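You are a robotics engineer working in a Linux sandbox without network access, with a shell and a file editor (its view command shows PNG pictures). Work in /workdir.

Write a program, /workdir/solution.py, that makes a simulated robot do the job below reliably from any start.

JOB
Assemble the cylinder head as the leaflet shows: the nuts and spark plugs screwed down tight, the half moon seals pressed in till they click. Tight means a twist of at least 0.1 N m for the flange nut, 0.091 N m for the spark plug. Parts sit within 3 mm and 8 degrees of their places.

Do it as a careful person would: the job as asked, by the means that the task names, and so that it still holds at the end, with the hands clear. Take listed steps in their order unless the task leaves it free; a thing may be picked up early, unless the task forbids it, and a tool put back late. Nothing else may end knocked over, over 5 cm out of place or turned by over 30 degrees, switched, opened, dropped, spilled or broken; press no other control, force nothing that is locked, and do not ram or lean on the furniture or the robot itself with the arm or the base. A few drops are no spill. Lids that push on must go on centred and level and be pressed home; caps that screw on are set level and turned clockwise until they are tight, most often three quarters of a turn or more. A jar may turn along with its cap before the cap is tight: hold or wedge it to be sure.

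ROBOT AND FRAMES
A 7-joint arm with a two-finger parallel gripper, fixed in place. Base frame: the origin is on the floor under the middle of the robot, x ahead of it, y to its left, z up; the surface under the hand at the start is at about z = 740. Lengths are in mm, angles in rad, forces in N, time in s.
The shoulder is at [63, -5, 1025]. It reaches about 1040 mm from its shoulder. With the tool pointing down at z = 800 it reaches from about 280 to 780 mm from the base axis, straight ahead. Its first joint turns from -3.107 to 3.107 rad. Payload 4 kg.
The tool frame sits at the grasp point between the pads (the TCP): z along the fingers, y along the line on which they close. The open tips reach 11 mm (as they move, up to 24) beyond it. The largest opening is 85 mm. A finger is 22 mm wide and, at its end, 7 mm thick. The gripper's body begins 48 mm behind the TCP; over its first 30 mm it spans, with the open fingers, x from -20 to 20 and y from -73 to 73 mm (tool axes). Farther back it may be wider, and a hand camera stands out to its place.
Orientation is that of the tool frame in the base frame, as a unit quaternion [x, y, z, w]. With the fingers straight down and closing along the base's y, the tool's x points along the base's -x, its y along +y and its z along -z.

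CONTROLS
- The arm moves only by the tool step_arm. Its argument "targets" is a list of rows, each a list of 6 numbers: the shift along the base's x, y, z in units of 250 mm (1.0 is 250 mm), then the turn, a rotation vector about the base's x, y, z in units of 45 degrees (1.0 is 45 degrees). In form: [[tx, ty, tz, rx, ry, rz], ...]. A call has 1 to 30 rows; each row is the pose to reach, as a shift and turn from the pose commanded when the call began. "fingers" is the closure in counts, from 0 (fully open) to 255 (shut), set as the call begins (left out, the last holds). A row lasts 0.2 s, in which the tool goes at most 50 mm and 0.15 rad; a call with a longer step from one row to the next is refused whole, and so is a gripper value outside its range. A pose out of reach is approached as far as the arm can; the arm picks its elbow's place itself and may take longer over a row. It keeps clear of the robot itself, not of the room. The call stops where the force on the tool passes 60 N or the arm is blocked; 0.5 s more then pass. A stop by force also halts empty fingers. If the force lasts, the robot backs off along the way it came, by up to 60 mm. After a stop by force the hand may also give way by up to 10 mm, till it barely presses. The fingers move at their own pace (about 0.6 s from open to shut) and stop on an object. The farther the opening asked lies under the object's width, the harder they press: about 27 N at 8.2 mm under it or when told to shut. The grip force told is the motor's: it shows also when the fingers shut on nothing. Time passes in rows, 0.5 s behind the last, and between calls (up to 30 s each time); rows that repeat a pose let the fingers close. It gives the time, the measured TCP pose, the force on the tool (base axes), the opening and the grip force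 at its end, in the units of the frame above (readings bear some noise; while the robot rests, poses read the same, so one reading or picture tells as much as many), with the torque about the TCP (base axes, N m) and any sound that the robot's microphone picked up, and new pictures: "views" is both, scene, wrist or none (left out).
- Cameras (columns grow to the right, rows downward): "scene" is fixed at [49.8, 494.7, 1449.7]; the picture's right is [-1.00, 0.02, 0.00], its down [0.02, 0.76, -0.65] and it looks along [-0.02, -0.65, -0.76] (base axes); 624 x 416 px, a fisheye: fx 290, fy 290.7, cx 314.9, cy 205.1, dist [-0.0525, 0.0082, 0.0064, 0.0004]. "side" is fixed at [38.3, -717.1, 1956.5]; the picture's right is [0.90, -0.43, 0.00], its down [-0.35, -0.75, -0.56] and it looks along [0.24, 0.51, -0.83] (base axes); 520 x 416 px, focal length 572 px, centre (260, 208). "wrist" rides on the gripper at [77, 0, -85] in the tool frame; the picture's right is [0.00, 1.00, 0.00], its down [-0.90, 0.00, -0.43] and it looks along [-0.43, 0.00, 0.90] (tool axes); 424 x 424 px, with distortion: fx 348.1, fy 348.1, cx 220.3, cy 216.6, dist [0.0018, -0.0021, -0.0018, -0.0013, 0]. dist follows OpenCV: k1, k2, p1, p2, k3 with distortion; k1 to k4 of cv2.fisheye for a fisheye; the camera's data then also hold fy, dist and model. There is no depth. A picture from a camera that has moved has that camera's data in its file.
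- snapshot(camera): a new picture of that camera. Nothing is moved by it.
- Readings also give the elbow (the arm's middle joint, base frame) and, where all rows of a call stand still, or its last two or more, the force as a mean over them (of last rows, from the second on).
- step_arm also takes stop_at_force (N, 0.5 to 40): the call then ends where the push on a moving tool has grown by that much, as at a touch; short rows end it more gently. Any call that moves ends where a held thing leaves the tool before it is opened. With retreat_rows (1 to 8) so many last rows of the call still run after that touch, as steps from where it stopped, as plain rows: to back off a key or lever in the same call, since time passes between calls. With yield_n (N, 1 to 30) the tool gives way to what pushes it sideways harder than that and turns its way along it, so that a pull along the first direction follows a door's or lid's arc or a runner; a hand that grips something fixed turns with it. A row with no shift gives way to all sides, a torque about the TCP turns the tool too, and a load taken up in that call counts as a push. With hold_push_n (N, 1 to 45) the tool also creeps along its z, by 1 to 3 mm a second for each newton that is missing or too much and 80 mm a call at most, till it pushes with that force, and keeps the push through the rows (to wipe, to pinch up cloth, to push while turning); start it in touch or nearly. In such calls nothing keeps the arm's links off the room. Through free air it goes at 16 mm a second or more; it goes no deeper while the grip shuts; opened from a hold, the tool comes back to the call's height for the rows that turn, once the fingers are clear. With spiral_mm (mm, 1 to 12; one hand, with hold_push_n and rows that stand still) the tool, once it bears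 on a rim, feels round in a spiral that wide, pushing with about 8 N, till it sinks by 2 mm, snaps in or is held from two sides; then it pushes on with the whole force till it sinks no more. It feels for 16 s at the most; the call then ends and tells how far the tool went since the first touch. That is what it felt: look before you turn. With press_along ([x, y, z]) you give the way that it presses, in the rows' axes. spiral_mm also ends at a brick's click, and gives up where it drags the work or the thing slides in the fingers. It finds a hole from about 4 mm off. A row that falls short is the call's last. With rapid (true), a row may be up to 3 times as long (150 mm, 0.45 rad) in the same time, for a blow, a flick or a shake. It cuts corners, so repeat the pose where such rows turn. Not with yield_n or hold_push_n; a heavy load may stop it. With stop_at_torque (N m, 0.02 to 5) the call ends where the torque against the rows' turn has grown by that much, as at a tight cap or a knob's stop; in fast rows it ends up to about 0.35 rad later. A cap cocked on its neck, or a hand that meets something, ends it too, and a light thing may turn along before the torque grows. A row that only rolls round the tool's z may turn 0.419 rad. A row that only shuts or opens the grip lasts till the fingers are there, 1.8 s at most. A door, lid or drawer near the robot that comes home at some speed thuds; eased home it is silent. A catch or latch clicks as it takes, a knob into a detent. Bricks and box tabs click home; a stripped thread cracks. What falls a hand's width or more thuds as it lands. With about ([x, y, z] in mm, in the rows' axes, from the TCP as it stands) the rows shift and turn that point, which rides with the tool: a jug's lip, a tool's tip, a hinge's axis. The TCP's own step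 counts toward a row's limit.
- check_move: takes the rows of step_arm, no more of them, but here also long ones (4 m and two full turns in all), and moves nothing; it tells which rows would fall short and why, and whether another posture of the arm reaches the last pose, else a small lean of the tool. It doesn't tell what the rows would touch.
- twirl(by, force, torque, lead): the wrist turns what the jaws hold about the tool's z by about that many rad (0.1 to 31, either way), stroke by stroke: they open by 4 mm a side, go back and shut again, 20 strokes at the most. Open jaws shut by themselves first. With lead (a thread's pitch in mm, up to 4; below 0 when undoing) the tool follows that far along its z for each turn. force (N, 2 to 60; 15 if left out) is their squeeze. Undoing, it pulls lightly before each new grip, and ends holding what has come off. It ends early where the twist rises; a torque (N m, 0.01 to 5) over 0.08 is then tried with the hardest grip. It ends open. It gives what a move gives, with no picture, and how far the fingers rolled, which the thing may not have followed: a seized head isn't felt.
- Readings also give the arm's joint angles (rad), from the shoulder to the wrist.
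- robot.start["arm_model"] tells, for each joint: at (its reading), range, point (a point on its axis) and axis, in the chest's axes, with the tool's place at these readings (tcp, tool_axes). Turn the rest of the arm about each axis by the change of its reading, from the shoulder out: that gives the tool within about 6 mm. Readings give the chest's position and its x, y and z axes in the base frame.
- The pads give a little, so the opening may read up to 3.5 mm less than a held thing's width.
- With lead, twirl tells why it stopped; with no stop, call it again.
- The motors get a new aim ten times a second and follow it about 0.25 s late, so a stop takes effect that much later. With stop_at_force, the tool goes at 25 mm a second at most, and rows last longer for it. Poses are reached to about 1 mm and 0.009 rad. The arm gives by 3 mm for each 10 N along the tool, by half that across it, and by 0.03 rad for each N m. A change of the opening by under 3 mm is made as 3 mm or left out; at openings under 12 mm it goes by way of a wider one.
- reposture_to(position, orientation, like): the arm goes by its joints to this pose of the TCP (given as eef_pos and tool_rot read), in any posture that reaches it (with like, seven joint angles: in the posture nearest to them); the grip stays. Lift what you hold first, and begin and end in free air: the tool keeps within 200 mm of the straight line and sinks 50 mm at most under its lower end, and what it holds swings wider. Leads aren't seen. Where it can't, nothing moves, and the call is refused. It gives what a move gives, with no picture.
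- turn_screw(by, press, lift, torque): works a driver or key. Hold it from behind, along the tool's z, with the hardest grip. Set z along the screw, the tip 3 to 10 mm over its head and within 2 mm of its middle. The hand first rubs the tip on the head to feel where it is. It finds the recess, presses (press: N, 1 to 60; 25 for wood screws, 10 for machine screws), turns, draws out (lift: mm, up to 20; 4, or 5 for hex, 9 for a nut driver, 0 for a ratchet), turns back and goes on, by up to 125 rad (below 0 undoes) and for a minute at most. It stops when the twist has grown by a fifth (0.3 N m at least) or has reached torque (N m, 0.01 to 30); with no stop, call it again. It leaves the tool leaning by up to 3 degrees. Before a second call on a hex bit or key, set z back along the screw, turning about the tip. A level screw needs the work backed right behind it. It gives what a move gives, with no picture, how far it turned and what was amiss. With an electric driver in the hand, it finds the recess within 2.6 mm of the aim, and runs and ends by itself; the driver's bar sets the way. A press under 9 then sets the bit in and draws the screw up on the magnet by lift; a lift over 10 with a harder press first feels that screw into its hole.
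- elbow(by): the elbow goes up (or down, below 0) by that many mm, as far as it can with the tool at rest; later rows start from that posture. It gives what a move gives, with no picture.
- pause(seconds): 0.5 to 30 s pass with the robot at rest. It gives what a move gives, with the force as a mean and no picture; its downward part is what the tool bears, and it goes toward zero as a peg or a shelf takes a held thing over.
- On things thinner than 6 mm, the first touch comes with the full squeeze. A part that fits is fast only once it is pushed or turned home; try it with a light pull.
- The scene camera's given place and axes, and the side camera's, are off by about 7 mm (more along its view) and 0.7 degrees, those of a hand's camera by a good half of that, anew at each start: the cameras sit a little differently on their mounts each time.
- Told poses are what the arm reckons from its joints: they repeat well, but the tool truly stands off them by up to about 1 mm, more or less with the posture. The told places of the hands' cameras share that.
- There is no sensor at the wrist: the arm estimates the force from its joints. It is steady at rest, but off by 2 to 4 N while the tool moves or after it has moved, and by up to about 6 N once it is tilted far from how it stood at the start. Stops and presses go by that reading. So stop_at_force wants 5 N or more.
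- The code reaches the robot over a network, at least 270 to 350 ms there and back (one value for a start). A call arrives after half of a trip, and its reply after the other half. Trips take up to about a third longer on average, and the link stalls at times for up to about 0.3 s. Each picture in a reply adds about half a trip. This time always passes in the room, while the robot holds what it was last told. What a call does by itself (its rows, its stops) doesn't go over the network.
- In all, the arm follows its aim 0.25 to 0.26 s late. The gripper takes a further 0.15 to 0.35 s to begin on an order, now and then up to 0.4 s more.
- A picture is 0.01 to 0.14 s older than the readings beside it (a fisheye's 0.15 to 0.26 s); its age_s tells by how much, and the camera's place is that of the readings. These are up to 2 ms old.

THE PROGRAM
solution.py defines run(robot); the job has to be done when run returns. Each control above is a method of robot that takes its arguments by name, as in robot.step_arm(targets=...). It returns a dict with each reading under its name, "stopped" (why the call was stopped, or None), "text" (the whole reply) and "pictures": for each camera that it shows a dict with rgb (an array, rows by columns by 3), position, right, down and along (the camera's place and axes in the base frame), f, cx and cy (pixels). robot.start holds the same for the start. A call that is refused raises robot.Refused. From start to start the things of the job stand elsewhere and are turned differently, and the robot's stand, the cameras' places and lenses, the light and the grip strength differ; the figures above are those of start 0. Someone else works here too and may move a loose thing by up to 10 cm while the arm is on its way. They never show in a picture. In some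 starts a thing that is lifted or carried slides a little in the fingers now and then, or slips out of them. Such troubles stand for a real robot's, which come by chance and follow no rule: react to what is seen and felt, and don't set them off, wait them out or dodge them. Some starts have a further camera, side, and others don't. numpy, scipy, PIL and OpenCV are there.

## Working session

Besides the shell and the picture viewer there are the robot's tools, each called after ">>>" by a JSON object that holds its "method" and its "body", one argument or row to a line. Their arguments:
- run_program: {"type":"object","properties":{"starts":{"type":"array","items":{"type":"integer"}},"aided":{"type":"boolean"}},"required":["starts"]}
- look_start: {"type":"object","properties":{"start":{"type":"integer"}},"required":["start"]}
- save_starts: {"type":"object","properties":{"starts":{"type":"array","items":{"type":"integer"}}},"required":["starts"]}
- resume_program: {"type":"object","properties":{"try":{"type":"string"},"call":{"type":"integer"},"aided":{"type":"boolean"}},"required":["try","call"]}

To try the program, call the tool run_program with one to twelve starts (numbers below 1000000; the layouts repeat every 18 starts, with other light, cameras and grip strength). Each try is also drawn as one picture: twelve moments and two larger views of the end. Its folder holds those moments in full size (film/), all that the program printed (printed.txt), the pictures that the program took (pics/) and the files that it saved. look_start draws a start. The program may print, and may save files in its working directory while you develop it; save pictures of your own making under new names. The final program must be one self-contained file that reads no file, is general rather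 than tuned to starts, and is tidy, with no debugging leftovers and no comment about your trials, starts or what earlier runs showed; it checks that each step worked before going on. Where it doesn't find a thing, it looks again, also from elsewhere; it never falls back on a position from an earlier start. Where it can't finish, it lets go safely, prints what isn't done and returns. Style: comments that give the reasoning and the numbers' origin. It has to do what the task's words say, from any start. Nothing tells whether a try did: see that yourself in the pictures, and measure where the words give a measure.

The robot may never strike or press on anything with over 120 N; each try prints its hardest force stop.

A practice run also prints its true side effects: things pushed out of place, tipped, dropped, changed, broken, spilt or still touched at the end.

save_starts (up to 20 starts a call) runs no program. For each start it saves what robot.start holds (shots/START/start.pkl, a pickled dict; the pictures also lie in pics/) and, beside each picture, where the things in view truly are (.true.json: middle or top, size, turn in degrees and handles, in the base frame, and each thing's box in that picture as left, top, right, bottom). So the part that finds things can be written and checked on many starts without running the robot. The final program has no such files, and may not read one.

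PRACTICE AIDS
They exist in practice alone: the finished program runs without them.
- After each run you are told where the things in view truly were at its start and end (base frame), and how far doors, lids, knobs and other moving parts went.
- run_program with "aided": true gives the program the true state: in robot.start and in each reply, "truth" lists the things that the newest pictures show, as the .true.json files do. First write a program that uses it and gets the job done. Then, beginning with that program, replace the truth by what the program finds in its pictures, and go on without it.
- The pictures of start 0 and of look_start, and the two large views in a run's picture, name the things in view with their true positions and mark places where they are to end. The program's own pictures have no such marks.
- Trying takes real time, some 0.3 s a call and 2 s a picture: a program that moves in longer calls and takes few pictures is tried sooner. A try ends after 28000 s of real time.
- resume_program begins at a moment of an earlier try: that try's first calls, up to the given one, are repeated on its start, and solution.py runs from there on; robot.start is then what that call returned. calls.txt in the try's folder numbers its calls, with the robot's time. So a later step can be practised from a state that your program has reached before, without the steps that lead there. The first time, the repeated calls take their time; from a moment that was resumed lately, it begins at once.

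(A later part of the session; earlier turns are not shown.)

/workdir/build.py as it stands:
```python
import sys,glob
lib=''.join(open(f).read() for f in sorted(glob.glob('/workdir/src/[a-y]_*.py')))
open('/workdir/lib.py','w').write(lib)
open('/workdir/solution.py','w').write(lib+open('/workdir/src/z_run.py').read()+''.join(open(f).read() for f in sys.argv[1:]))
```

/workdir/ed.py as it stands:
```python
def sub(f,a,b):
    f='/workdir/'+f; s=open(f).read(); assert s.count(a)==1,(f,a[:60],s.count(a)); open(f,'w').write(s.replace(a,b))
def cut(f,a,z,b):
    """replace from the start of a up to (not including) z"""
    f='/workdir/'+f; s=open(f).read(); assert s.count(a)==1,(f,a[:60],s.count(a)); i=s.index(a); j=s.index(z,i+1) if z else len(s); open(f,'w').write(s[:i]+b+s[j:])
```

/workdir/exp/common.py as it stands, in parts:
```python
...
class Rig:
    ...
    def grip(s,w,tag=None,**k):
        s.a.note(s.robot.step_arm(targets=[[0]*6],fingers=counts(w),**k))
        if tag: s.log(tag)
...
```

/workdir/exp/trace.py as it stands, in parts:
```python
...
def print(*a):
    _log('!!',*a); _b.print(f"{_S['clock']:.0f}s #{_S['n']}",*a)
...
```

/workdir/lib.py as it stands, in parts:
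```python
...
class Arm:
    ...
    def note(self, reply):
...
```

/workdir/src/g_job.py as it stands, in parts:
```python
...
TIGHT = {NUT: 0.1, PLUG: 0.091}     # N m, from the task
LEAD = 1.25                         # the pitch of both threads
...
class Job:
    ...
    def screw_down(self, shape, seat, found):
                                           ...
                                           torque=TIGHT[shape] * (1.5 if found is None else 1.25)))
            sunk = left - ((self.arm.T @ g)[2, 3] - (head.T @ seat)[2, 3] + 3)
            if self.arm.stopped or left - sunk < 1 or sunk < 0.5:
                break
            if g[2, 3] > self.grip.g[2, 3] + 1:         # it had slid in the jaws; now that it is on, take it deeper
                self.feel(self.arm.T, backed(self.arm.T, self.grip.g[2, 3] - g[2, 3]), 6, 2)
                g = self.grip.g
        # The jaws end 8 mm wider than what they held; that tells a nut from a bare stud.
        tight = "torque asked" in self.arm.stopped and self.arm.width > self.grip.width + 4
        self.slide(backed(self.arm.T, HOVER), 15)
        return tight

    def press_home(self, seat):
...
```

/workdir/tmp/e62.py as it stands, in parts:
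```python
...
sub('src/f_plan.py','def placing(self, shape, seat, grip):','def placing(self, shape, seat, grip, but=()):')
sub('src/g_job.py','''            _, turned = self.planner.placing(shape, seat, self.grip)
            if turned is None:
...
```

>>> {"method": "resume_program", "body": {
  "try": "024_start26",
  "call": 143,
  "aided": true
}}

```text
start 26: the program ran to its end; ended at 807 s after 19 calls; force stops 0; side effects: none; picture: runs/025_start26/film.png
truly, at the start (base frame, mm): cylinder head middle [370.0, 342.0, 803.0], turned -57.0 degrees; bucket tappet middle [146.0, 565.0, 761.0], turned -124.0 degrees; bucket tappet middle [205.0, 523.0, 761.0], turned -45.0 degrees; bucket tappet middle [202.0, 619.0, 761.0], turned -45.0 degrees; bucket tappet middle [231.0, 567.0, 761.0], turned 75.0 degrees; camshaft middle [590.0, 187.0, 781.0], turned 45.0 degrees; cam bearing cap middle [718.0, 87.0, 756.0], turned 18.0 degrees; cam bearing cap middle [683.0, -8.0, 749.0], turned 133.0 degrees; flange nut middle [651.0, 156.0, 754.0], turned -45.0 degrees; flange nut middle [784.0, 187.0, 754.0], turned 47.0 degrees; flange nut middle [463.0, 149.0, 745.0], turned 53.0 degrees; flange nut middle [752.0, 218.0, 754.0], turned -17.0 degrees; spark plug middle [103.0, 520.0, 782.0], turned -45.0 degrees; spark plug middle [152.0, 470.0, 782.0], turned -45.0 degrees; half moon seal middle [474.0, 445.0, 749.0], turned 32.0 degrees; half moon seal middle [27.0, 550.0, 749.0], turned -180.0 degrees
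truly, at the end (base frame, mm): cylinder head middle [370.0, 342.0, 803.0], turned -57.0 degrees; bucket tappet middle [447.0, 269.0, 813.0], turned -88.0 degrees; bucket tappet middle [365.0, 395.0, 813.0], turned 7.0 degrees; bucket tappet middle [334.0, 442.0, 813.0], turned 2.0 degrees; bucket tappet middle [416.0, 316.0, 813.0], turned 123.0 degrees; camshaft middle [391.0, 355.0, 838.0], turned 123.0 degrees; cam bearing cap middle [431.0, 292.0, 847.0], turned 123.0 degrees; cam bearing cap middle [350.0, 419.0, 847.0], turned -57.0 degrees; flange nut middle [651.0, 156.0, 754.0], turned -45.0 degrees; flange nut middle [784.0, 187.0, 754.0], turned 47.0 degrees; flange nut middle [463.0, 149.0, 745.0], turned 53.0 degrees; flange nut middle [329.0, 404.0, 862.0], turned 9.0 degrees; spark plug middle [103.0, 520.0, 782.0], turned -45.0 degrees; spark plug middle [152.0, 470.0, 782.0], turned -45.0 degrees; half moon seal middle [474.0, 445.0, 749.0], turned 32.0 degrees; half moon seal middle [27.0, 550.0, 749.0], turned -180.0 degrees
('flange nut', array([329., 404., 862.]), 25.0, {'tilt': 0, 'foot_top_z': [856.0, 867.0]})
0.1 0.017 the twist at the wrist rose to the torque asked for None [-0.05, 0.16, 0.03] (array([329., 404., 862.]), 23.0)
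0.12 0.017 the twist at the wrist rose to the torque asked for None [-0.03, -0.04, -0.15] (array([329., 404., 862.]), 22.0)
0.15 0.035 the twist at the wrist rose to the torque asked for None [-0.3, 0.1, -0.28] (array([329., 404., 862.]), 19.0)
0.18 0.035 the twist at the wrist rose to the torque asked for None [0.05, -0.16, -0.06] (array([329., 404., 862.]), 15.0)
0.22 0.035 the twist at the wrist rose to the torque asked for None [0.16, -0.02, 0.02] (array([329., 404., 862.]), 11.0)
0.3 0.035 the twist at the wrist rose to the torque asked for None [-0.16, 0.01, -0.22] (array([329., 404., 862.]), 9.0)
0.4 2.007 None None [-0.09, 0.06, -0.1] (array([329., 404., 862.]), 9.0)
0.55 2.007 None None [-0.06, 0.13, -0.09] (array([329., 404., 862.]), 9.0)
0.8 2.007 None None [0.38, 0.03, 0.02] (array([329., 404., 862.]), 9.0)
```

>>> {"method": "resume_program", "body": {
  "try": "024_start26",
  "call": 266,
  "aided": true
}}

```text
start 26: the program ran to its end; ended at 1851 s after 19 calls; force stops 1, the hardest at 60 N; side effects: none; picture: runs/026_start26/film.png
truly, at the start (base frame, mm): cylinder head middle [370.0, 342.0, 803.0], turned -57.0 degrees; bucket tappet middle [146.0, 565.0, 761.0], turned -124.0 degrees; bucket tappet middle [205.0, 523.0, 761.0], turned -45.0 degrees; bucket tappet middle [202.0, 619.0, 761.0], turned -45.0 degrees; bucket tappet middle [231.0, 567.0, 761.0], turned 75.0 degrees; camshaft middle [590.0, 187.0, 781.0], turned 45.0 degrees; cam bearing cap middle [718.0, 87.0, 756.0], turned 18.0 degrees; cam bearing cap middle [683.0, -8.0, 749.0], turned 133.0 degrees; flange nut middle [651.0, 156.0, 754.0], turned -45.0 degrees; flange nut middle [784.0, 187.0, 754.0], turned 47.0 degrees; flange nut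 middle [463.0, 149.0, 745.0], turned 53.0 degrees; flange nut middle [752.0, 218.0, 754.0], turned -17.0 degrees; spark plug middle [103.0, 520.0, 782.0], turned -45.0 degrees; spark plug middle [152.0, 470.0, 782.0], turned -45.0 degrees; half moon seal middle [474.0, 445.0, 749.0], turned 32.0 degrees; half moon seal middle [27.0, 550.0, 749.0], turned -180.0 degrees
truly, at the end (base frame, mm): cylinder head middle [371.0, 342.0, 803.0], turned -57.0 degrees; bucket tappet middle [447.0, 269.0, 813.0], turned -88.0 degrees; bucket tappet middle [365.0, 395.0, 813.0], turned 7.0 degrees; bucket tappet middle [334.0, 442.0, 813.0], turned 2.0 degrees; camshaft middle [391.0, 355.0, 838.0], turned 123.0 degrees; cam bearing cap middle [431.0, 292.0, 847.0], turned 123.0 degrees; cam bearing cap middle [350.0, 419.0, 847.0], turned -57.0 degrees; flange nut middle [410.0, 278.0, 862.0], turned 20.0 degrees; flange nut middle [371.0, 432.0, 862.0], turned 82.0 degrees; flange nut middle [452.0, 306.0, 862.0], turned 141.0 degrees; flange nut middle [329.0, 404.0, 862.0], turned 25.0 degrees; spark plug middle [286.0, 359.0, 827.0], turned 78.0 degrees; spark plug middle [152.0, 470.0, 782.0], turned -45.0 degrees; half moon seal middle [483.0, 108.0, 758.0], turned 136.0 degrees; half moon seal middle [309.0, 482.0, 830.0], turned 123.0 degrees; tappet board middle [205.0, 573.0, 755.0], turned -45.0 degrees
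('spark plug', array([286., 359., 827.]), 81.0, {'tilt': 0, 'foot_top_z': [792.0, 861.0]})
0.1 0.035 the twist at the wrist rose to the torque asked for None [-0.06, 0.19, -0.25] (array([286., 359., 827.]), 78.0)
0.12 0.035 the twist at the wrist rose to the torque asked for None [0.12, 0.19, -0.25] (array([286., 359., 827.]), 78.0)
0.15 0.035 the twist at the wrist rose to the torque asked for None [-0.26, 0.12, -0.12] (array([286., 359., 827.]), 78.0)
0.18 0.035 the twist at the wrist rose to the torque asked for None [-0.05, 0.04, -0.12] (array([286., 359., 827.]), 78.0)
0.22 2.007 None None [-0.13, 0.08, -0.13] (array([286., 359., 827.]), 78.0)
0.3 2.007 None None [-0.01, 0.17, -0.07] (array([286., 359., 827.]), 78.0)
0.4 2.007 None None [-0.2, 0.3, -0.11] (array([286., 359., 827.]), 78.0)
0.55 2.007 None None [0.05, 0.15, -0.25] (array([286., 359., 827.]), 78.0)
0.8 2.007 None None [-0.33, -0.09, -0.23] (array([286., 359., 827.]), 78.0)
```

```bash
cd /workdir; cat > solution.py <<'EOF'
import numpy as np
def run(robot):
    p=np.array(robot.start['eef_pos'])
    def yaw():
        r=robot.step_arm(targets=[[0.0]*6],views='wrist')
        L=[t for t in r.get('truth',[]) if t['name'] in('flange nut','spark plug')]
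        t=min(L,key=lambda t:np.linalg.norm(np.array(t['centre'])-p))
        return t['name'],np.round(t['centre'],2),t['yaw']
    k=int(open('/workdir/tmp/counter').read()); open('/workdir/tmp/counter','w').write(str(k+1))
    t=[0.03,0.1,0.15,0.2,0.3,0.03,0.091,0.1365,0.17][k]
    r=robot.twirl(by=20.0,torque=t,lead=1.25)
    print(t,r.get('fingers rolled'),r.get('stopped'),r.get('heard'),yaw())
EOF
echo 0 > tmp/counter
```

```text
(no output)
```

>>> {"method": "resume_program", "body": {
  "try": "024_start26",
  "call": 142,
  "aided": true
}}

```text
start 26: the program ran to its end; ended at 665 s after 2 calls; force stops 0; side effects: none; picture: runs/027_start26/film.png
truly, at the start (base frame, mm): cylinder head middle [370.0, 342.0, 803.0], turned -57.0 degrees; bucket tappet middle [146.0, 565.0, 761.0], turned -124.0 degrees; bucket tappet middle [205.0, 523.0, 761.0], turned -45.0 degrees; bucket tappet middle [202.0, 619.0, 761.0], turned -45.0 degrees; bucket tappet middle [231.0, 567.0, 761.0], turned 75.0 degrees; camshaft middle [590.0, 187.0, 781.0], turned 45.0 degrees; cam bearing cap middle [718.0, 87.0, 756.0], turned 18.0 degrees; cam bearing cap middle [683.0, -8.0, 749.0], turned 133.0 degrees; flange nut middle [651.0, 156.0, 754.0], turned -45.0 degrees; flange nut middle [784.0, 187.0, 754.0], turned 47.0 degrees; flange nut middle [463.0, 149.0, 745.0], turned 53.0 degrees; flange nut middle [752.0, 218.0, 754.0], turned -17.0 degrees; spark plug middle [103.0, 520.0, 782.0], turned -45.0 degrees; spark plug middle [152.0, 470.0, 782.0], turned -45.0 degrees; half moon seal middle [474.0, 445.0, 749.0], turned 32.0 degrees; half moon seal middle [27.0, 550.0, 749.0], turned -180.0 degrees
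truly, at the end (base frame, mm): cylinder head middle [371.0, 342.0, 803.0], turned -57.0 degrees; bucket tappet middle [447.0, 269.0, 813.0], turned -88.0 degrees; bucket tappet middle [365.0, 395.0, 813.0], turned 7.0 degrees; bucket tappet middle [334.0, 442.0, 813.0], turned 2.0 degrees; bucket tappet middle [416.0, 316.0, 813.0], turned 123.0 degrees; camshaft middle [391.0, 355.0, 838.0], turned 123.0 degrees; cam bearing cap middle [431.0, 292.0, 847.0], turned 123.0 degrees; cam bearing cap middle [350.0, 419.0, 847.0], turned -57.0 degrees; flange nut middle [651.0, 156.0, 754.0], turned -45.0 degrees; flange nut middle [784.0, 187.0, 754.0], turned 47.0 degrees; flange nut middle [463.0, 149.0, 745.0], turned 53.0 degrees; flange nut middle [329.0, 404.0, 862.0], turned 38.0 degrees; spark plug middle [103.0, 520.0, 782.0], turned -45.0 degrees; spark plug middle [152.0, 470.0, 782.0], turned -45.0 degrees; half moon seal middle [474.0, 445.0, 749.0], turned 32.0 degrees; half moon seal middle [27.0, 550.0, 749.0], turned -180.0 degrees
0.03 5.603 the twist at the wrist rose to the torque asked for None ('flange nut', array([329., 404., 862.]), 38.0)
```

>>> {"method": "resume_program", "body": {
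  "try": "024_start26",
  "call": 142,
  "aided": true
}}

```text
start 26: the program ran to its end; ended at 663 s after 2 calls; force stops 0; side effects: none; picture: runs/028_start26/film.png
truly, at the start (base frame, mm): cylinder head middle [370.0, 342.0, 803.0], turned -57.0 degrees; bucket tappet middle [146.0, 565.0, 761.0], turned -124.0 degrees; bucket tappet middle [205.0, 523.0, 761.0], turned -45.0 degrees; bucket tappet middle [202.0, 619.0, 761.0], turned -45.0 degrees; bucket tappet middle [231.0, 567.0, 761.0], turned 75.0 degrees; camshaft middle [590.0, 187.0, 781.0], turned 45.0 degrees; cam bearing cap middle [718.0, 87.0, 756.0], turned 18.0 degrees; cam bearing cap middle [683.0, -8.0, 749.0], turned 133.0 degrees; flange nut middle [651.0, 156.0, 754.0], turned -45.0 degrees; flange nut middle [784.0, 187.0, 754.0], turned 47.0 degrees; flange nut middle [463.0, 149.0, 745.0], turned 53.0 degrees; flange nut middle [752.0, 218.0, 754.0], turned -17.0 degrees; spark plug middle [103.0, 520.0, 782.0], turned -45.0 degrees; spark plug middle [152.0, 470.0, 782.0], turned -45.0 degrees; half moon seal middle [474.0, 445.0, 749.0], turned 32.0 degrees; half moon seal middle [27.0, 550.0, 749.0], turned -180.0 degrees
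truly, at the end (base frame, mm): cylinder head middle [371.0, 342.0, 803.0], turned -57.0 degrees; bucket tappet middle [447.0, 269.0, 813.0], turned -88.0 degrees; bucket tappet middle [365.0, 395.0, 813.0], turned 7.0 degrees; bucket tappet middle [334.0, 442.0, 813.0], turned 2.0 degrees; camshaft middle [391.0, 355.0, 838.0], turned 123.0 degrees; cam bearing cap middle [431.0, 292.0, 847.0], turned 123.0 degrees; cam bearing cap middle [350.0, 419.0, 847.0], turned -57.0 degrees; flange nut middle [651.0, 156.0, 754.0], turned -45.0 degrees; flange nut middle [784.0, 187.0, 754.0], turned 47.0 degrees; flange nut middle [463.0, 149.0, 745.0], turned 53.0 degrees; flange nut middle [329.0, 404.0, 862.0], turned 29.0 degrees; spark plug middle [103.0, 520.0, 782.0], turned -45.0 degrees; spark plug middle [152.0, 470.0, 782.0], turned -45.0 degrees; half moon seal middle [474.0, 445.0, 749.0], turned 32.0 degrees; half moon seal middle [27.0, 550.0, 749.0], turned -180.0 degrees; tappet board middle [205.0, 573.0, 755.0], turned -45.0 degrees
0.1 5.62 the twist at the wrist rose to the torque asked for None ('flange nut', array([329., 404., 862.]), 29.0)
```

>>> {"method": "resume_program", "body": {
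  "try": "024_start26",
  "call": 142,
  "aided": true
}}

```text
start 26: the program ran to its end; ended at 663 s after 2 calls; force stops 0; side effects: none; picture: runs/029_start26/film.png
truly, at the start (base frame, mm): cylinder head middle [370.0, 342.0, 803.0], turned -57.0 degrees; bucket tappet middle [146.0, 565.0, 761.0], turned -124.0 degrees; bucket tappet middle [205.0, 523.0, 761.0], turned -45.0 degrees; bucket tappet middle [202.0, 619.0, 761.0], turned -45.0 degrees; bucket tappet middle [231.0, 567.0, 761.0], turned 75.0 degrees; camshaft middle [590.0, 187.0, 781.0], turned 45.0 degrees; cam bearing cap middle [718.0, 87.0, 756.0], turned 18.0 degrees; cam bearing cap middle [683.0, -8.0, 749.0], turned 133.0 degrees; flange nut middle [651.0, 156.0, 754.0], turned -45.0 degrees; flange nut middle [784.0, 187.0, 754.0], turned 47.0 degrees; flange nut middle [463.0, 149.0, 745.0], turned 53.0 degrees; flange nut middle [752.0, 218.0, 754.0], turned -17.0 degrees; spark plug middle [103.0, 520.0, 782.0], turned -45.0 degrees; spark plug middle [152.0, 470.0, 782.0], turned -45.0 degrees; half moon seal middle [474.0, 445.0, 749.0], turned 32.0 degrees; half moon seal middle [27.0, 550.0, 749.0], turned -180.0 degrees
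truly, at the end (base frame, mm): cylinder head middle [370.0, 342.0, 803.0], turned -57.0 degrees; bucket tappet middle [447.0, 269.0, 813.0], turned -88.0 degrees; bucket tappet middle [365.0, 395.0, 813.0], turned 7.0 degrees; bucket tappet middle [334.0, 442.0, 813.0], turned 2.0 degrees; camshaft middle [391.0, 355.0, 838.0], turned 123.0 degrees; cam bearing cap middle [431.0, 292.0, 847.0], turned 123.0 degrees; cam bearing cap middle [350.0, 419.0, 847.0], turned -57.0 degrees; flange nut middle [651.0, 156.0, 754.0], turned -45.0 degrees; flange nut middle [784.0, 187.0, 754.0], turned 47.0 degrees; flange nut middle [463.0, 149.0, 745.0], turned 53.0 degrees; flange nut middle [329.0, 404.0, 862.0], turned 23.0 degrees; spark plug middle [103.0, 520.0, 782.0], turned -45.0 degrees; spark plug middle [152.0, 470.0, 782.0], turned -45.0 degrees; half moon seal middle [474.0, 445.0, 749.0], turned 32.0 degrees; half moon seal middle [27.0, 550.0, 749.0], turned -180.0 degrees; tappet board middle [205.0, 573.0, 755.0], turned -45.0 degrees
0.15 5.62 the twist at the wrist rose to the torque asked for None ('flange nut', array([329., 404., 862.]), 23.0)
```

>>> {"method": "resume_program", "body": {
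  "try": "024_start26",
  "call": 142,
  "aided": true
}}

```text
start 26: the program ran to its end; ended at 663 s after 2 calls; force stops 0; side effects: none; picture: runs/030_start26/film.png
truly, at the start (base frame, mm): cylinder head middle [370.0, 342.0, 803.0], turned -57.0 degrees; bucket tappet middle [146.0, 565.0, 761.0], turned -124.0 degrees; bucket tappet middle [205.0, 523.0, 761.0], turned -45.0 degrees; bucket tappet middle [202.0, 619.0, 761.0], turned -45.0 degrees; bucket tappet middle [231.0, 567.0, 761.0], turned 75.0 degrees; camshaft middle [590.0, 187.0, 781.0], turned 45.0 degrees; cam bearing cap middle [718.0, 87.0, 756.0], turned 18.0 degrees; cam bearing cap middle [683.0, -8.0, 749.0], turned 133.0 degrees; flange nut middle [651.0, 156.0, 754.0], turned -45.0 degrees; flange nut middle [784.0, 187.0, 754.0], turned 47.0 degrees; flange nut middle [463.0, 149.0, 745.0], turned 53.0 degrees; flange nut middle [752.0, 218.0, 754.0], turned -17.0 degrees; spark plug middle [103.0, 520.0, 782.0], turned -45.0 degrees; spark plug middle [152.0, 470.0, 782.0], turned -45.0 degrees; half moon seal middle [474.0, 445.0, 749.0], turned 32.0 degrees; half moon seal middle [27.0, 550.0, 749.0], turned -180.0 degrees
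truly, at the end (base frame, mm): cylinder head middle [371.0, 342.0, 803.0], turned -57.0 degrees; bucket tappet middle [447.0, 269.0, 813.0], turned -88.0 degrees; bucket tappet middle [365.0, 395.0, 813.0], turned 7.0 degrees; bucket tappet middle [334.0, 442.0, 813.0], turned 2.0 degrees; camshaft middle [391.0, 355.0, 838.0], turned 123.0 degrees; cam bearing cap middle [431.0, 292.0, 847.0], turned 123.0 degrees; cam bearing cap middle [350.0, 419.0, 847.0], turned -57.0 degrees; flange nut middle [651.0, 156.0, 754.0], turned -45.0 degrees; flange nut middle [784.0, 187.0, 754.0], turned 47.0 degrees; flange nut middle [463.0, 149.0, 745.0], turned 53.0 degrees; flange nut middle [329.0, 404.0, 862.0], turned 17.0 degrees; spark plug middle [103.0, 520.0, 782.0], turned -45.0 degrees; spark plug middle [152.0, 470.0, 782.0], turned -45.0 degrees; half moon seal middle [474.0, 445.0, 749.0], turned 32.0 degrees; half moon seal middle [27.0, 550.0, 749.0], turned -180.0 degrees; tappet board middle [205.0, 573.0, 755.0], turned -45.0 degrees
0.2 5.62 the twist at the wrist rose to the torque asked for None ('flange nut', array([329., 404., 862.]), 17.0)
```

>>> {"method": "resume_program", "body": {
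  "try": "024_start26",
  "call": 142,
  "aided": true
}}

```text
start 26: the program ran to its end; ended at 664 s after 2 calls; force stops 0; side effects: none; picture: runs/031_start26/film.png
truly, at the start (base frame, mm): cylinder head middle [370.0, 342.0, 803.0], turned -57.0 degrees; bucket tappet middle [146.0, 565.0, 761.0], turned -124.0 degrees; bucket tappet middle [205.0, 523.0, 761.0], turned -45.0 degrees; bucket tappet middle [202.0, 619.0, 761.0], turned -45.0 degrees; bucket tappet middle [231.0, 567.0, 761.0], turned 75.0 degrees; camshaft middle [590.0, 187.0, 781.0], turned 45.0 degrees; cam bearing cap middle [718.0, 87.0, 756.0], turned 18.0 degrees; cam bearing cap middle [683.0, -8.0, 749.0], turned 133.0 degrees; flange nut middle [651.0, 156.0, 754.0], turned -45.0 degrees; flange nut middle [784.0, 187.0, 754.0], turned 47.0 degrees; flange nut middle [463.0, 149.0, 745.0], turned 53.0 degrees; flange nut middle [752.0, 218.0, 754.0], turned -17.0 degrees; spark plug middle [103.0, 520.0, 782.0], turned -45.0 degrees; spark plug middle [152.0, 470.0, 782.0], turned -45.0 degrees; half moon seal middle [474.0, 445.0, 749.0], turned 32.0 degrees; half moon seal middle [27.0, 550.0, 749.0], turned -180.0 degrees
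truly, at the end (base frame, mm): cylinder head middle [370.0, 342.0, 803.0], turned -57.0 degrees; bucket tappet middle [447.0, 269.0, 813.0], turned -88.0 degrees; bucket tappet middle [365.0, 395.0, 813.0], turned 7.0 degrees; bucket tappet middle [334.0, 442.0, 813.0], turned 2.0 degrees; bucket tappet middle [416.0, 316.0, 813.0], turned 123.0 degrees; camshaft middle [391.0, 355.0, 838.0], turned 123.0 degrees; cam bearing cap middle [431.0, 292.0, 847.0], turned 123.0 degrees; cam bearing cap middle [350.0, 419.0, 847.0], turned -57.0 degrees; flange nut middle [651.0, 156.0, 754.0], turned -45.0 degrees; flange nut middle [784.0, 187.0, 754.0], turned 47.0 degrees; flange nut middle [463.0, 149.0, 745.0], turned 53.0 degrees; flange nut middle [329.0, 404.0, 862.0], turned 10.0 degrees; spark plug middle [103.0, 520.0, 782.0], turned -45.0 degrees; spark plug middle [152.0, 470.0, 782.0], turned -45.0 degrees; half moon seal middle [474.0, 445.0, 749.0], turned 32.0 degrees; half moon seal middle [27.0, 550.0, 749.0], turned -180.0 degrees
0.3 5.62 the twist at the wrist rose to the torque asked for None ('flange nut', array([329., 404., 862.]), 10.0)
```

>>> {"method": "resume_program", "body": {
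  "try": "024_start26",
  "call": 265,
  "aided": true
}}

```text
start 26: the program ran to its end; ended at 1647 s after 2 calls; force stops 0; side effects: none; picture: runs/032_start26/film.png
truly, at the start (base frame, mm): cylinder head middle [370.0, 342.0, 803.0], turned -57.0 degrees; bucket tappet middle [146.0, 565.0, 761.0], turned -124.0 degrees; bucket tappet middle [205.0, 523.0, 761.0], turned -45.0 degrees; bucket tappet middle [202.0, 619.0, 761.0], turned -45.0 degrees; bucket tappet middle [231.0, 567.0, 761.0], turned 75.0 degrees; camshaft middle [590.0, 187.0, 781.0], turned 45.0 degrees; cam bearing cap middle [718.0, 87.0, 756.0], turned 18.0 degrees; cam bearing cap middle [683.0, -8.0, 749.0], turned 133.0 degrees; flange nut middle [651.0, 156.0, 754.0], turned -45.0 degrees; flange nut middle [784.0, 187.0, 754.0], turned 47.0 degrees; flange nut middle [463.0, 149.0, 745.0], turned 53.0 degrees; flange nut middle [752.0, 218.0, 754.0], turned -17.0 degrees; spark plug middle [103.0, 520.0, 782.0], turned -45.0 degrees; spark plug middle [152.0, 470.0, 782.0], turned -45.0 degrees; half moon seal middle [474.0, 445.0, 749.0], turned 32.0 degrees; half moon seal middle [27.0, 550.0, 749.0], turned -180.0 degrees
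truly, at the end (base frame, mm): cylinder head middle [370.0, 342.0, 803.0], turned -57.0 degrees; bucket tappet middle [447.0, 269.0, 813.0], turned -88.0 degrees; bucket tappet middle [365.0, 395.0, 813.0], turned 7.0 degrees; bucket tappet middle [334.0, 442.0, 813.0], turned 2.0 degrees; camshaft middle [391.0, 355.0, 838.0], turned 123.0 degrees; cam bearing cap middle [431.0, 292.0, 847.0], turned 123.0 degrees; cam bearing cap middle [350.0, 419.0, 847.0], turned -57.0 degrees; flange nut middle [410.0, 278.0, 862.0], turned 19.0 degrees; flange nut middle [371.0, 432.0, 862.0], turned 81.0 degrees; flange nut middle [452.0, 306.0, 862.0], turned 139.0 degrees; flange nut middle [329.0, 404.0, 862.0], turned 25.0 degrees; spark plug middle [286.0, 359.0, 829.0], turned 91.0 degrees; spark plug middle [152.0, 470.0, 782.0], turned -45.0 degrees; half moon seal middle [473.0, 228.0, 830.0], turned -58.0 degrees; half moon seal middle [309.0, 482.0, 830.0], turned 122.0 degrees; tappet board middle [205.0, 573.0, 755.0], turned -45.0 degrees
0.03 0.035 the twist at the wrist rose to the torque asked for None ('spark plug', array([286., 359., 829.]), 91.0)
```

>>> {"method": "resume_program", "body": {
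  "try": "024_start26",
  "call": 265,
  "aided": true
}}

```text
start 26: the program ran to its end; ended at 1692 s after 2 calls; force stops 0; side effects: none; picture: runs/033_start26/film.png
truly, at the start (base frame, mm): cylinder head middle [370.0, 342.0, 803.0], turned -57.0 degrees; bucket tappet middle [146.0, 565.0, 761.0], turned -124.0 degrees; bucket tappet middle [205.0, 523.0, 761.0], turned -45.0 degrees; bucket tappet middle [202.0, 619.0, 761.0], turned -45.0 degrees; bucket tappet middle [231.0, 567.0, 761.0], turned 75.0 degrees; camshaft middle [590.0, 187.0, 781.0], turned 45.0 degrees; cam bearing cap middle [718.0, 87.0, 756.0], turned 18.0 degrees; cam bearing cap middle [683.0, -8.0, 749.0], turned 133.0 degrees; flange nut middle [651.0, 156.0, 754.0], turned -45.0 degrees; flange nut middle [784.0, 187.0, 754.0], turned 47.0 degrees; flange nut middle [463.0, 149.0, 745.0], turned 53.0 degrees; flange nut middle [752.0, 218.0, 754.0], turned -17.0 degrees; spark plug middle [103.0, 520.0, 782.0], turned -45.0 degrees; spark plug middle [152.0, 470.0, 782.0], turned -45.0 degrees; half moon seal middle [474.0, 445.0, 749.0], turned 32.0 degrees; half moon seal middle [27.0, 550.0, 749.0], turned -180.0 degrees
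truly, at the end (base frame, mm): cylinder head middle [370.0, 342.0, 803.0], turned -57.0 degrees; bucket tappet middle [447.0, 269.0, 813.0], turned -88.0 degrees; bucket tappet middle [365.0, 395.0, 813.0], turned 7.0 degrees; bucket tappet middle [334.0, 442.0, 813.0], turned 2.0 degrees; camshaft middle [391.0, 355.0, 838.0], turned 123.0 degrees; cam bearing cap middle [431.0, 292.0, 847.0], turned 123.0 degrees; cam bearing cap middle [350.0, 419.0, 847.0], turned -57.0 degrees; flange nut middle [410.0, 278.0, 862.0], turned 19.0 degrees; flange nut middle [371.0, 432.0, 862.0], turned 81.0 degrees; flange nut middle [452.0, 306.0, 862.0], turned 139.0 degrees; flange nut middle [329.0, 404.0, 862.0], turned 25.0 degrees; spark plug middle [286.0, 359.0, 827.0], turned 99.0 degrees; spark plug middle [152.0, 470.0, 782.0], turned -45.0 degrees; half moon seal middle [473.0, 228.0, 830.0], turned -58.0 degrees; half moon seal middle [309.0, 482.0, 830.0], turned 122.0 degrees; tappet board middle [205.0, 573.0, 755.0], turned -45.0 degrees
0.091 11.903 the twist at the wrist rose to the torque asked for None ('spark plug', array([286., 359., 827.]), 99.0)
```

>>> {"method": "resume_program", "body": {
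  "try": "024_start26",
  "call": 265,
  "aided": true
}}

```text
start 26: the program ran to its end; ended at 1701 s after 2 calls; force stops 0; side effects: none; picture: runs/034_start26/film.png
truly, at the start (base frame, mm): cylinder head middle [370.0, 342.0, 803.0], turned -57.0 degrees; bucket tappet middle [146.0, 565.0, 761.0], turned -124.0 degrees; bucket tappet middle [205.0, 523.0, 761.0], turned -45.0 degrees; bucket tappet middle [202.0, 619.0, 761.0], turned -45.0 degrees; bucket tappet middle [231.0, 567.0, 761.0], turned 75.0 degrees; camshaft middle [590.0, 187.0, 781.0], turned 45.0 degrees; cam bearing cap middle [718.0, 87.0, 756.0], turned 18.0 degrees; cam bearing cap middle [683.0, -8.0, 749.0], turned 133.0 degrees; flange nut middle [651.0, 156.0, 754.0], turned -45.0 degrees; flange nut middle [784.0, 187.0, 754.0], turned 47.0 degrees; flange nut middle [463.0, 149.0, 745.0], turned 53.0 degrees; flange nut middle [752.0, 218.0, 754.0], turned -17.0 degrees; spark plug middle [103.0, 520.0, 782.0], turned -45.0 degrees; spark plug middle [152.0, 470.0, 782.0], turned -45.0 degrees; half moon seal middle [474.0, 445.0, 749.0], turned 32.0 degrees; half moon seal middle [27.0, 550.0, 749.0], turned -180.0 degrees
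truly, at the end (base frame, mm): cylinder head middle [370.0, 342.0, 803.0], turned -57.0 degrees; bucket tappet middle [447.0, 269.0, 813.0], turned -88.0 degrees; bucket tappet middle [365.0, 395.0, 813.0], turned 7.0 degrees; bucket tappet middle [334.0, 442.0, 813.0], turned 2.0 degrees; camshaft middle [391.0, 355.0, 838.0], turned 123.0 degrees; cam bearing cap middle [431.0, 292.0, 847.0], turned 123.0 degrees; cam bearing cap middle [350.0, 419.0, 847.0], turned -57.0 degrees; flange nut middle [410.0, 278.0, 862.0], turned 19.0 degrees; flange nut middle [371.0, 432.0, 862.0], turned 81.0 degrees; flange nut middle [452.0, 306.0, 862.0], turned 139.0 degrees; flange nut middle [329.0, 404.0, 862.0], turned 25.0 degrees; spark plug middle [286.0, 359.0, 827.0], turned 86.0 degrees; spark plug middle [152.0, 470.0, 782.0], turned -45.0 degrees; half moon seal middle [473.0, 228.0, 830.0], turned -58.0 degrees; half moon seal middle [309.0, 482.0, 830.0], turned 122.0 degrees; tappet board middle [205.0, 573.0, 755.0], turned -45.0 degrees
0.1365 12.584 the twist at the wrist rose to the torque asked for None ('spark plug', array([286., 359., 827.]), 86.0)
```

>>> {"method": "resume_program", "body": {
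  "try": "024_start26",
  "call": 265,
  "aided": true
}}

```text
start 26: the program ran to its end; ended at 1701 s after 2 calls; force stops 0; side effects: none; picture: runs/035_start26/film.png
truly, at the start (base frame, mm): cylinder head middle [370.0, 342.0, 803.0], turned -57.0 degrees; bucket tappet middle [146.0, 565.0, 761.0], turned -124.0 degrees; bucket tappet middle [205.0, 523.0, 761.0], turned -45.0 degrees; bucket tappet middle [202.0, 619.0, 761.0], turned -45.0 degrees; bucket tappet middle [231.0, 567.0, 761.0], turned 75.0 degrees; camshaft middle [590.0, 187.0, 781.0], turned 45.0 degrees; cam bearing cap middle [718.0, 87.0, 756.0], turned 18.0 degrees; cam bearing cap middle [683.0, -8.0, 749.0], turned 133.0 degrees; flange nut middle [651.0, 156.0, 754.0], turned -45.0 degrees; flange nut middle [784.0, 187.0, 754.0], turned 47.0 degrees; flange nut middle [463.0, 149.0, 745.0], turned 53.0 degrees; flange nut middle [752.0, 218.0, 754.0], turned -17.0 degrees; spark plug middle [103.0, 520.0, 782.0], turned -45.0 degrees; spark plug middle [152.0, 470.0, 782.0], turned -45.0 degrees; half moon seal middle [474.0, 445.0, 749.0], turned 32.0 degrees; half moon seal middle [27.0, 550.0, 749.0], turned -180.0 degrees
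truly, at the end (base frame, mm): cylinder head middle [370.0, 342.0, 803.0], turned -57.0 degrees; bucket tappet middle [447.0, 269.0, 813.0], turned -88.0 degrees; bucket tappet middle [365.0, 395.0, 813.0], turned 7.0 degrees; bucket tappet middle [334.0, 442.0, 813.0], turned 2.0 degrees; camshaft middle [391.0, 355.0, 838.0], turned 123.0 degrees; cam bearing cap middle [431.0, 292.0, 847.0], turned 123.0 degrees; cam bearing cap middle [350.0, 419.0, 847.0], turned -57.0 degrees; flange nut middle [410.0, 278.0, 862.0], turned 19.0 degrees; flange nut middle [371.0, 432.0, 862.0], turned 81.0 degrees; flange nut middle [452.0, 306.0, 862.0], turned 139.0 degrees; flange nut middle [329.0, 404.0, 862.0], turned 25.0 degrees; spark plug middle [286.0, 359.0, 827.0], turned 86.0 degrees; spark plug middle [152.0, 470.0, 782.0], turned -45.0 degrees; half moon seal middle [473.0, 228.0, 830.0], turned -58.0 degrees; half moon seal middle [309.0, 482.0, 830.0], turned 122.0 degrees; tappet board middle [205.0, 573.0, 755.0], turned -45.0 degrees
0.17 12.566 the twist at the wrist rose to the torque asked for None ('spark plug', array([286., 359., 827.]), 86.0)
```

```bash
cd /workdir; cat > tmp/e63.py <<'EOF'
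from ed import *
sub('src/g_job.py','''        tight = "torque asked" in self.arm.stopped and self.arm.width > self.grip.width + 4
''','''        tight = "torque asked" in self.arm.stopped and self.arm.width > self.grip.width + 4
        if tight:       # a last nip, as far as the pads hold; the arm's reading of the twist may be 0.04 N m off
            self.arm.note(self.robot.twirl(by=0.5, lead=LEAD, torque=2 * TIGHT[shape]))
''')
EOF
./py tmp/e63.py; python build.py; awk 'length>120{print FILENAME":"FNR": "length}' src/*.py; python -m pyflakes solution.py 2>&1 | head; cat > tmp/unused.py <<'EOF'
import ast,re,collections
s=open('/workdir/solution.py').read(); t=ast.parse(s)
names=collections.Counter(re.findall(r'[A-Za-z_]\w*',re.sub(r'#.*','',s)))
for n in ast.walk(t):
    if isinstance(n,(ast.FunctionDef,ast.ClassDef)) and names[n.name]<2: print('def',n.name)
    if isinstance(n,ast.Name) and isinstance(n.ctx,ast.Store) and names[n.id]<2: print('var',n.id,n.lineno)
    if isinstance(n,ast.Attribute) and isinstance(n.ctx,ast.Store) and names[n.attr]<2: print('attr',n.attr)
    if isinstance(n,ast.FunctionDef):
        used={m.id for m in ast.walk(n) if isinstance(m,ast.Name) and isinstance(m.ctx,ast.Load)}
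        for a in n.args.args:
            if a.arg not in used and a.arg!='self': print('arg',n.name,a.arg)
        for m in ast.walk(n):
            if isinstance(m,ast.Name) and isinstance(m.ctx,ast.Store) and m.id not in used and m.id!='_': print('local',n.name,m.id)
EOF
python tmp/unused.py
```

```text
src/b_models.py:28: 122
src/b_models.py:93: 122
src/b_models.py:94: 133
src/b_models.py:99: 128
src/b_models.py:153: 132
src/c_vision.py:105: 122
src/c_vision.py:208: 121
src/e_scene.py:230: 122
src/e_scene.py:285: 155
src/e_scene.py:315: 122
src/e_scene.py:339: 122
src/e_scene.py:358: 121
src/e_scene.py:380: 130
src/e_scene.py:387: 129
src/e_scene.py:399: 124
src/e_scene.py:400: 135
src/e_scene.py:418: 128
src/e_scene.py:423: 122
src/f_plan.py:160: 121
src/f_plan.py:252: 123
src/g_job.py:108: 121
src/g_job.py:115: 121
src/g_job.py:152: 128
src/g_job.py:237: 123
src/g_job.py:352: 121
src/g_job.py:373: 121
src/g_job.py:457: 121
src/g_job.py:516: 123
python3.13: No module named pyflakes
def run
```

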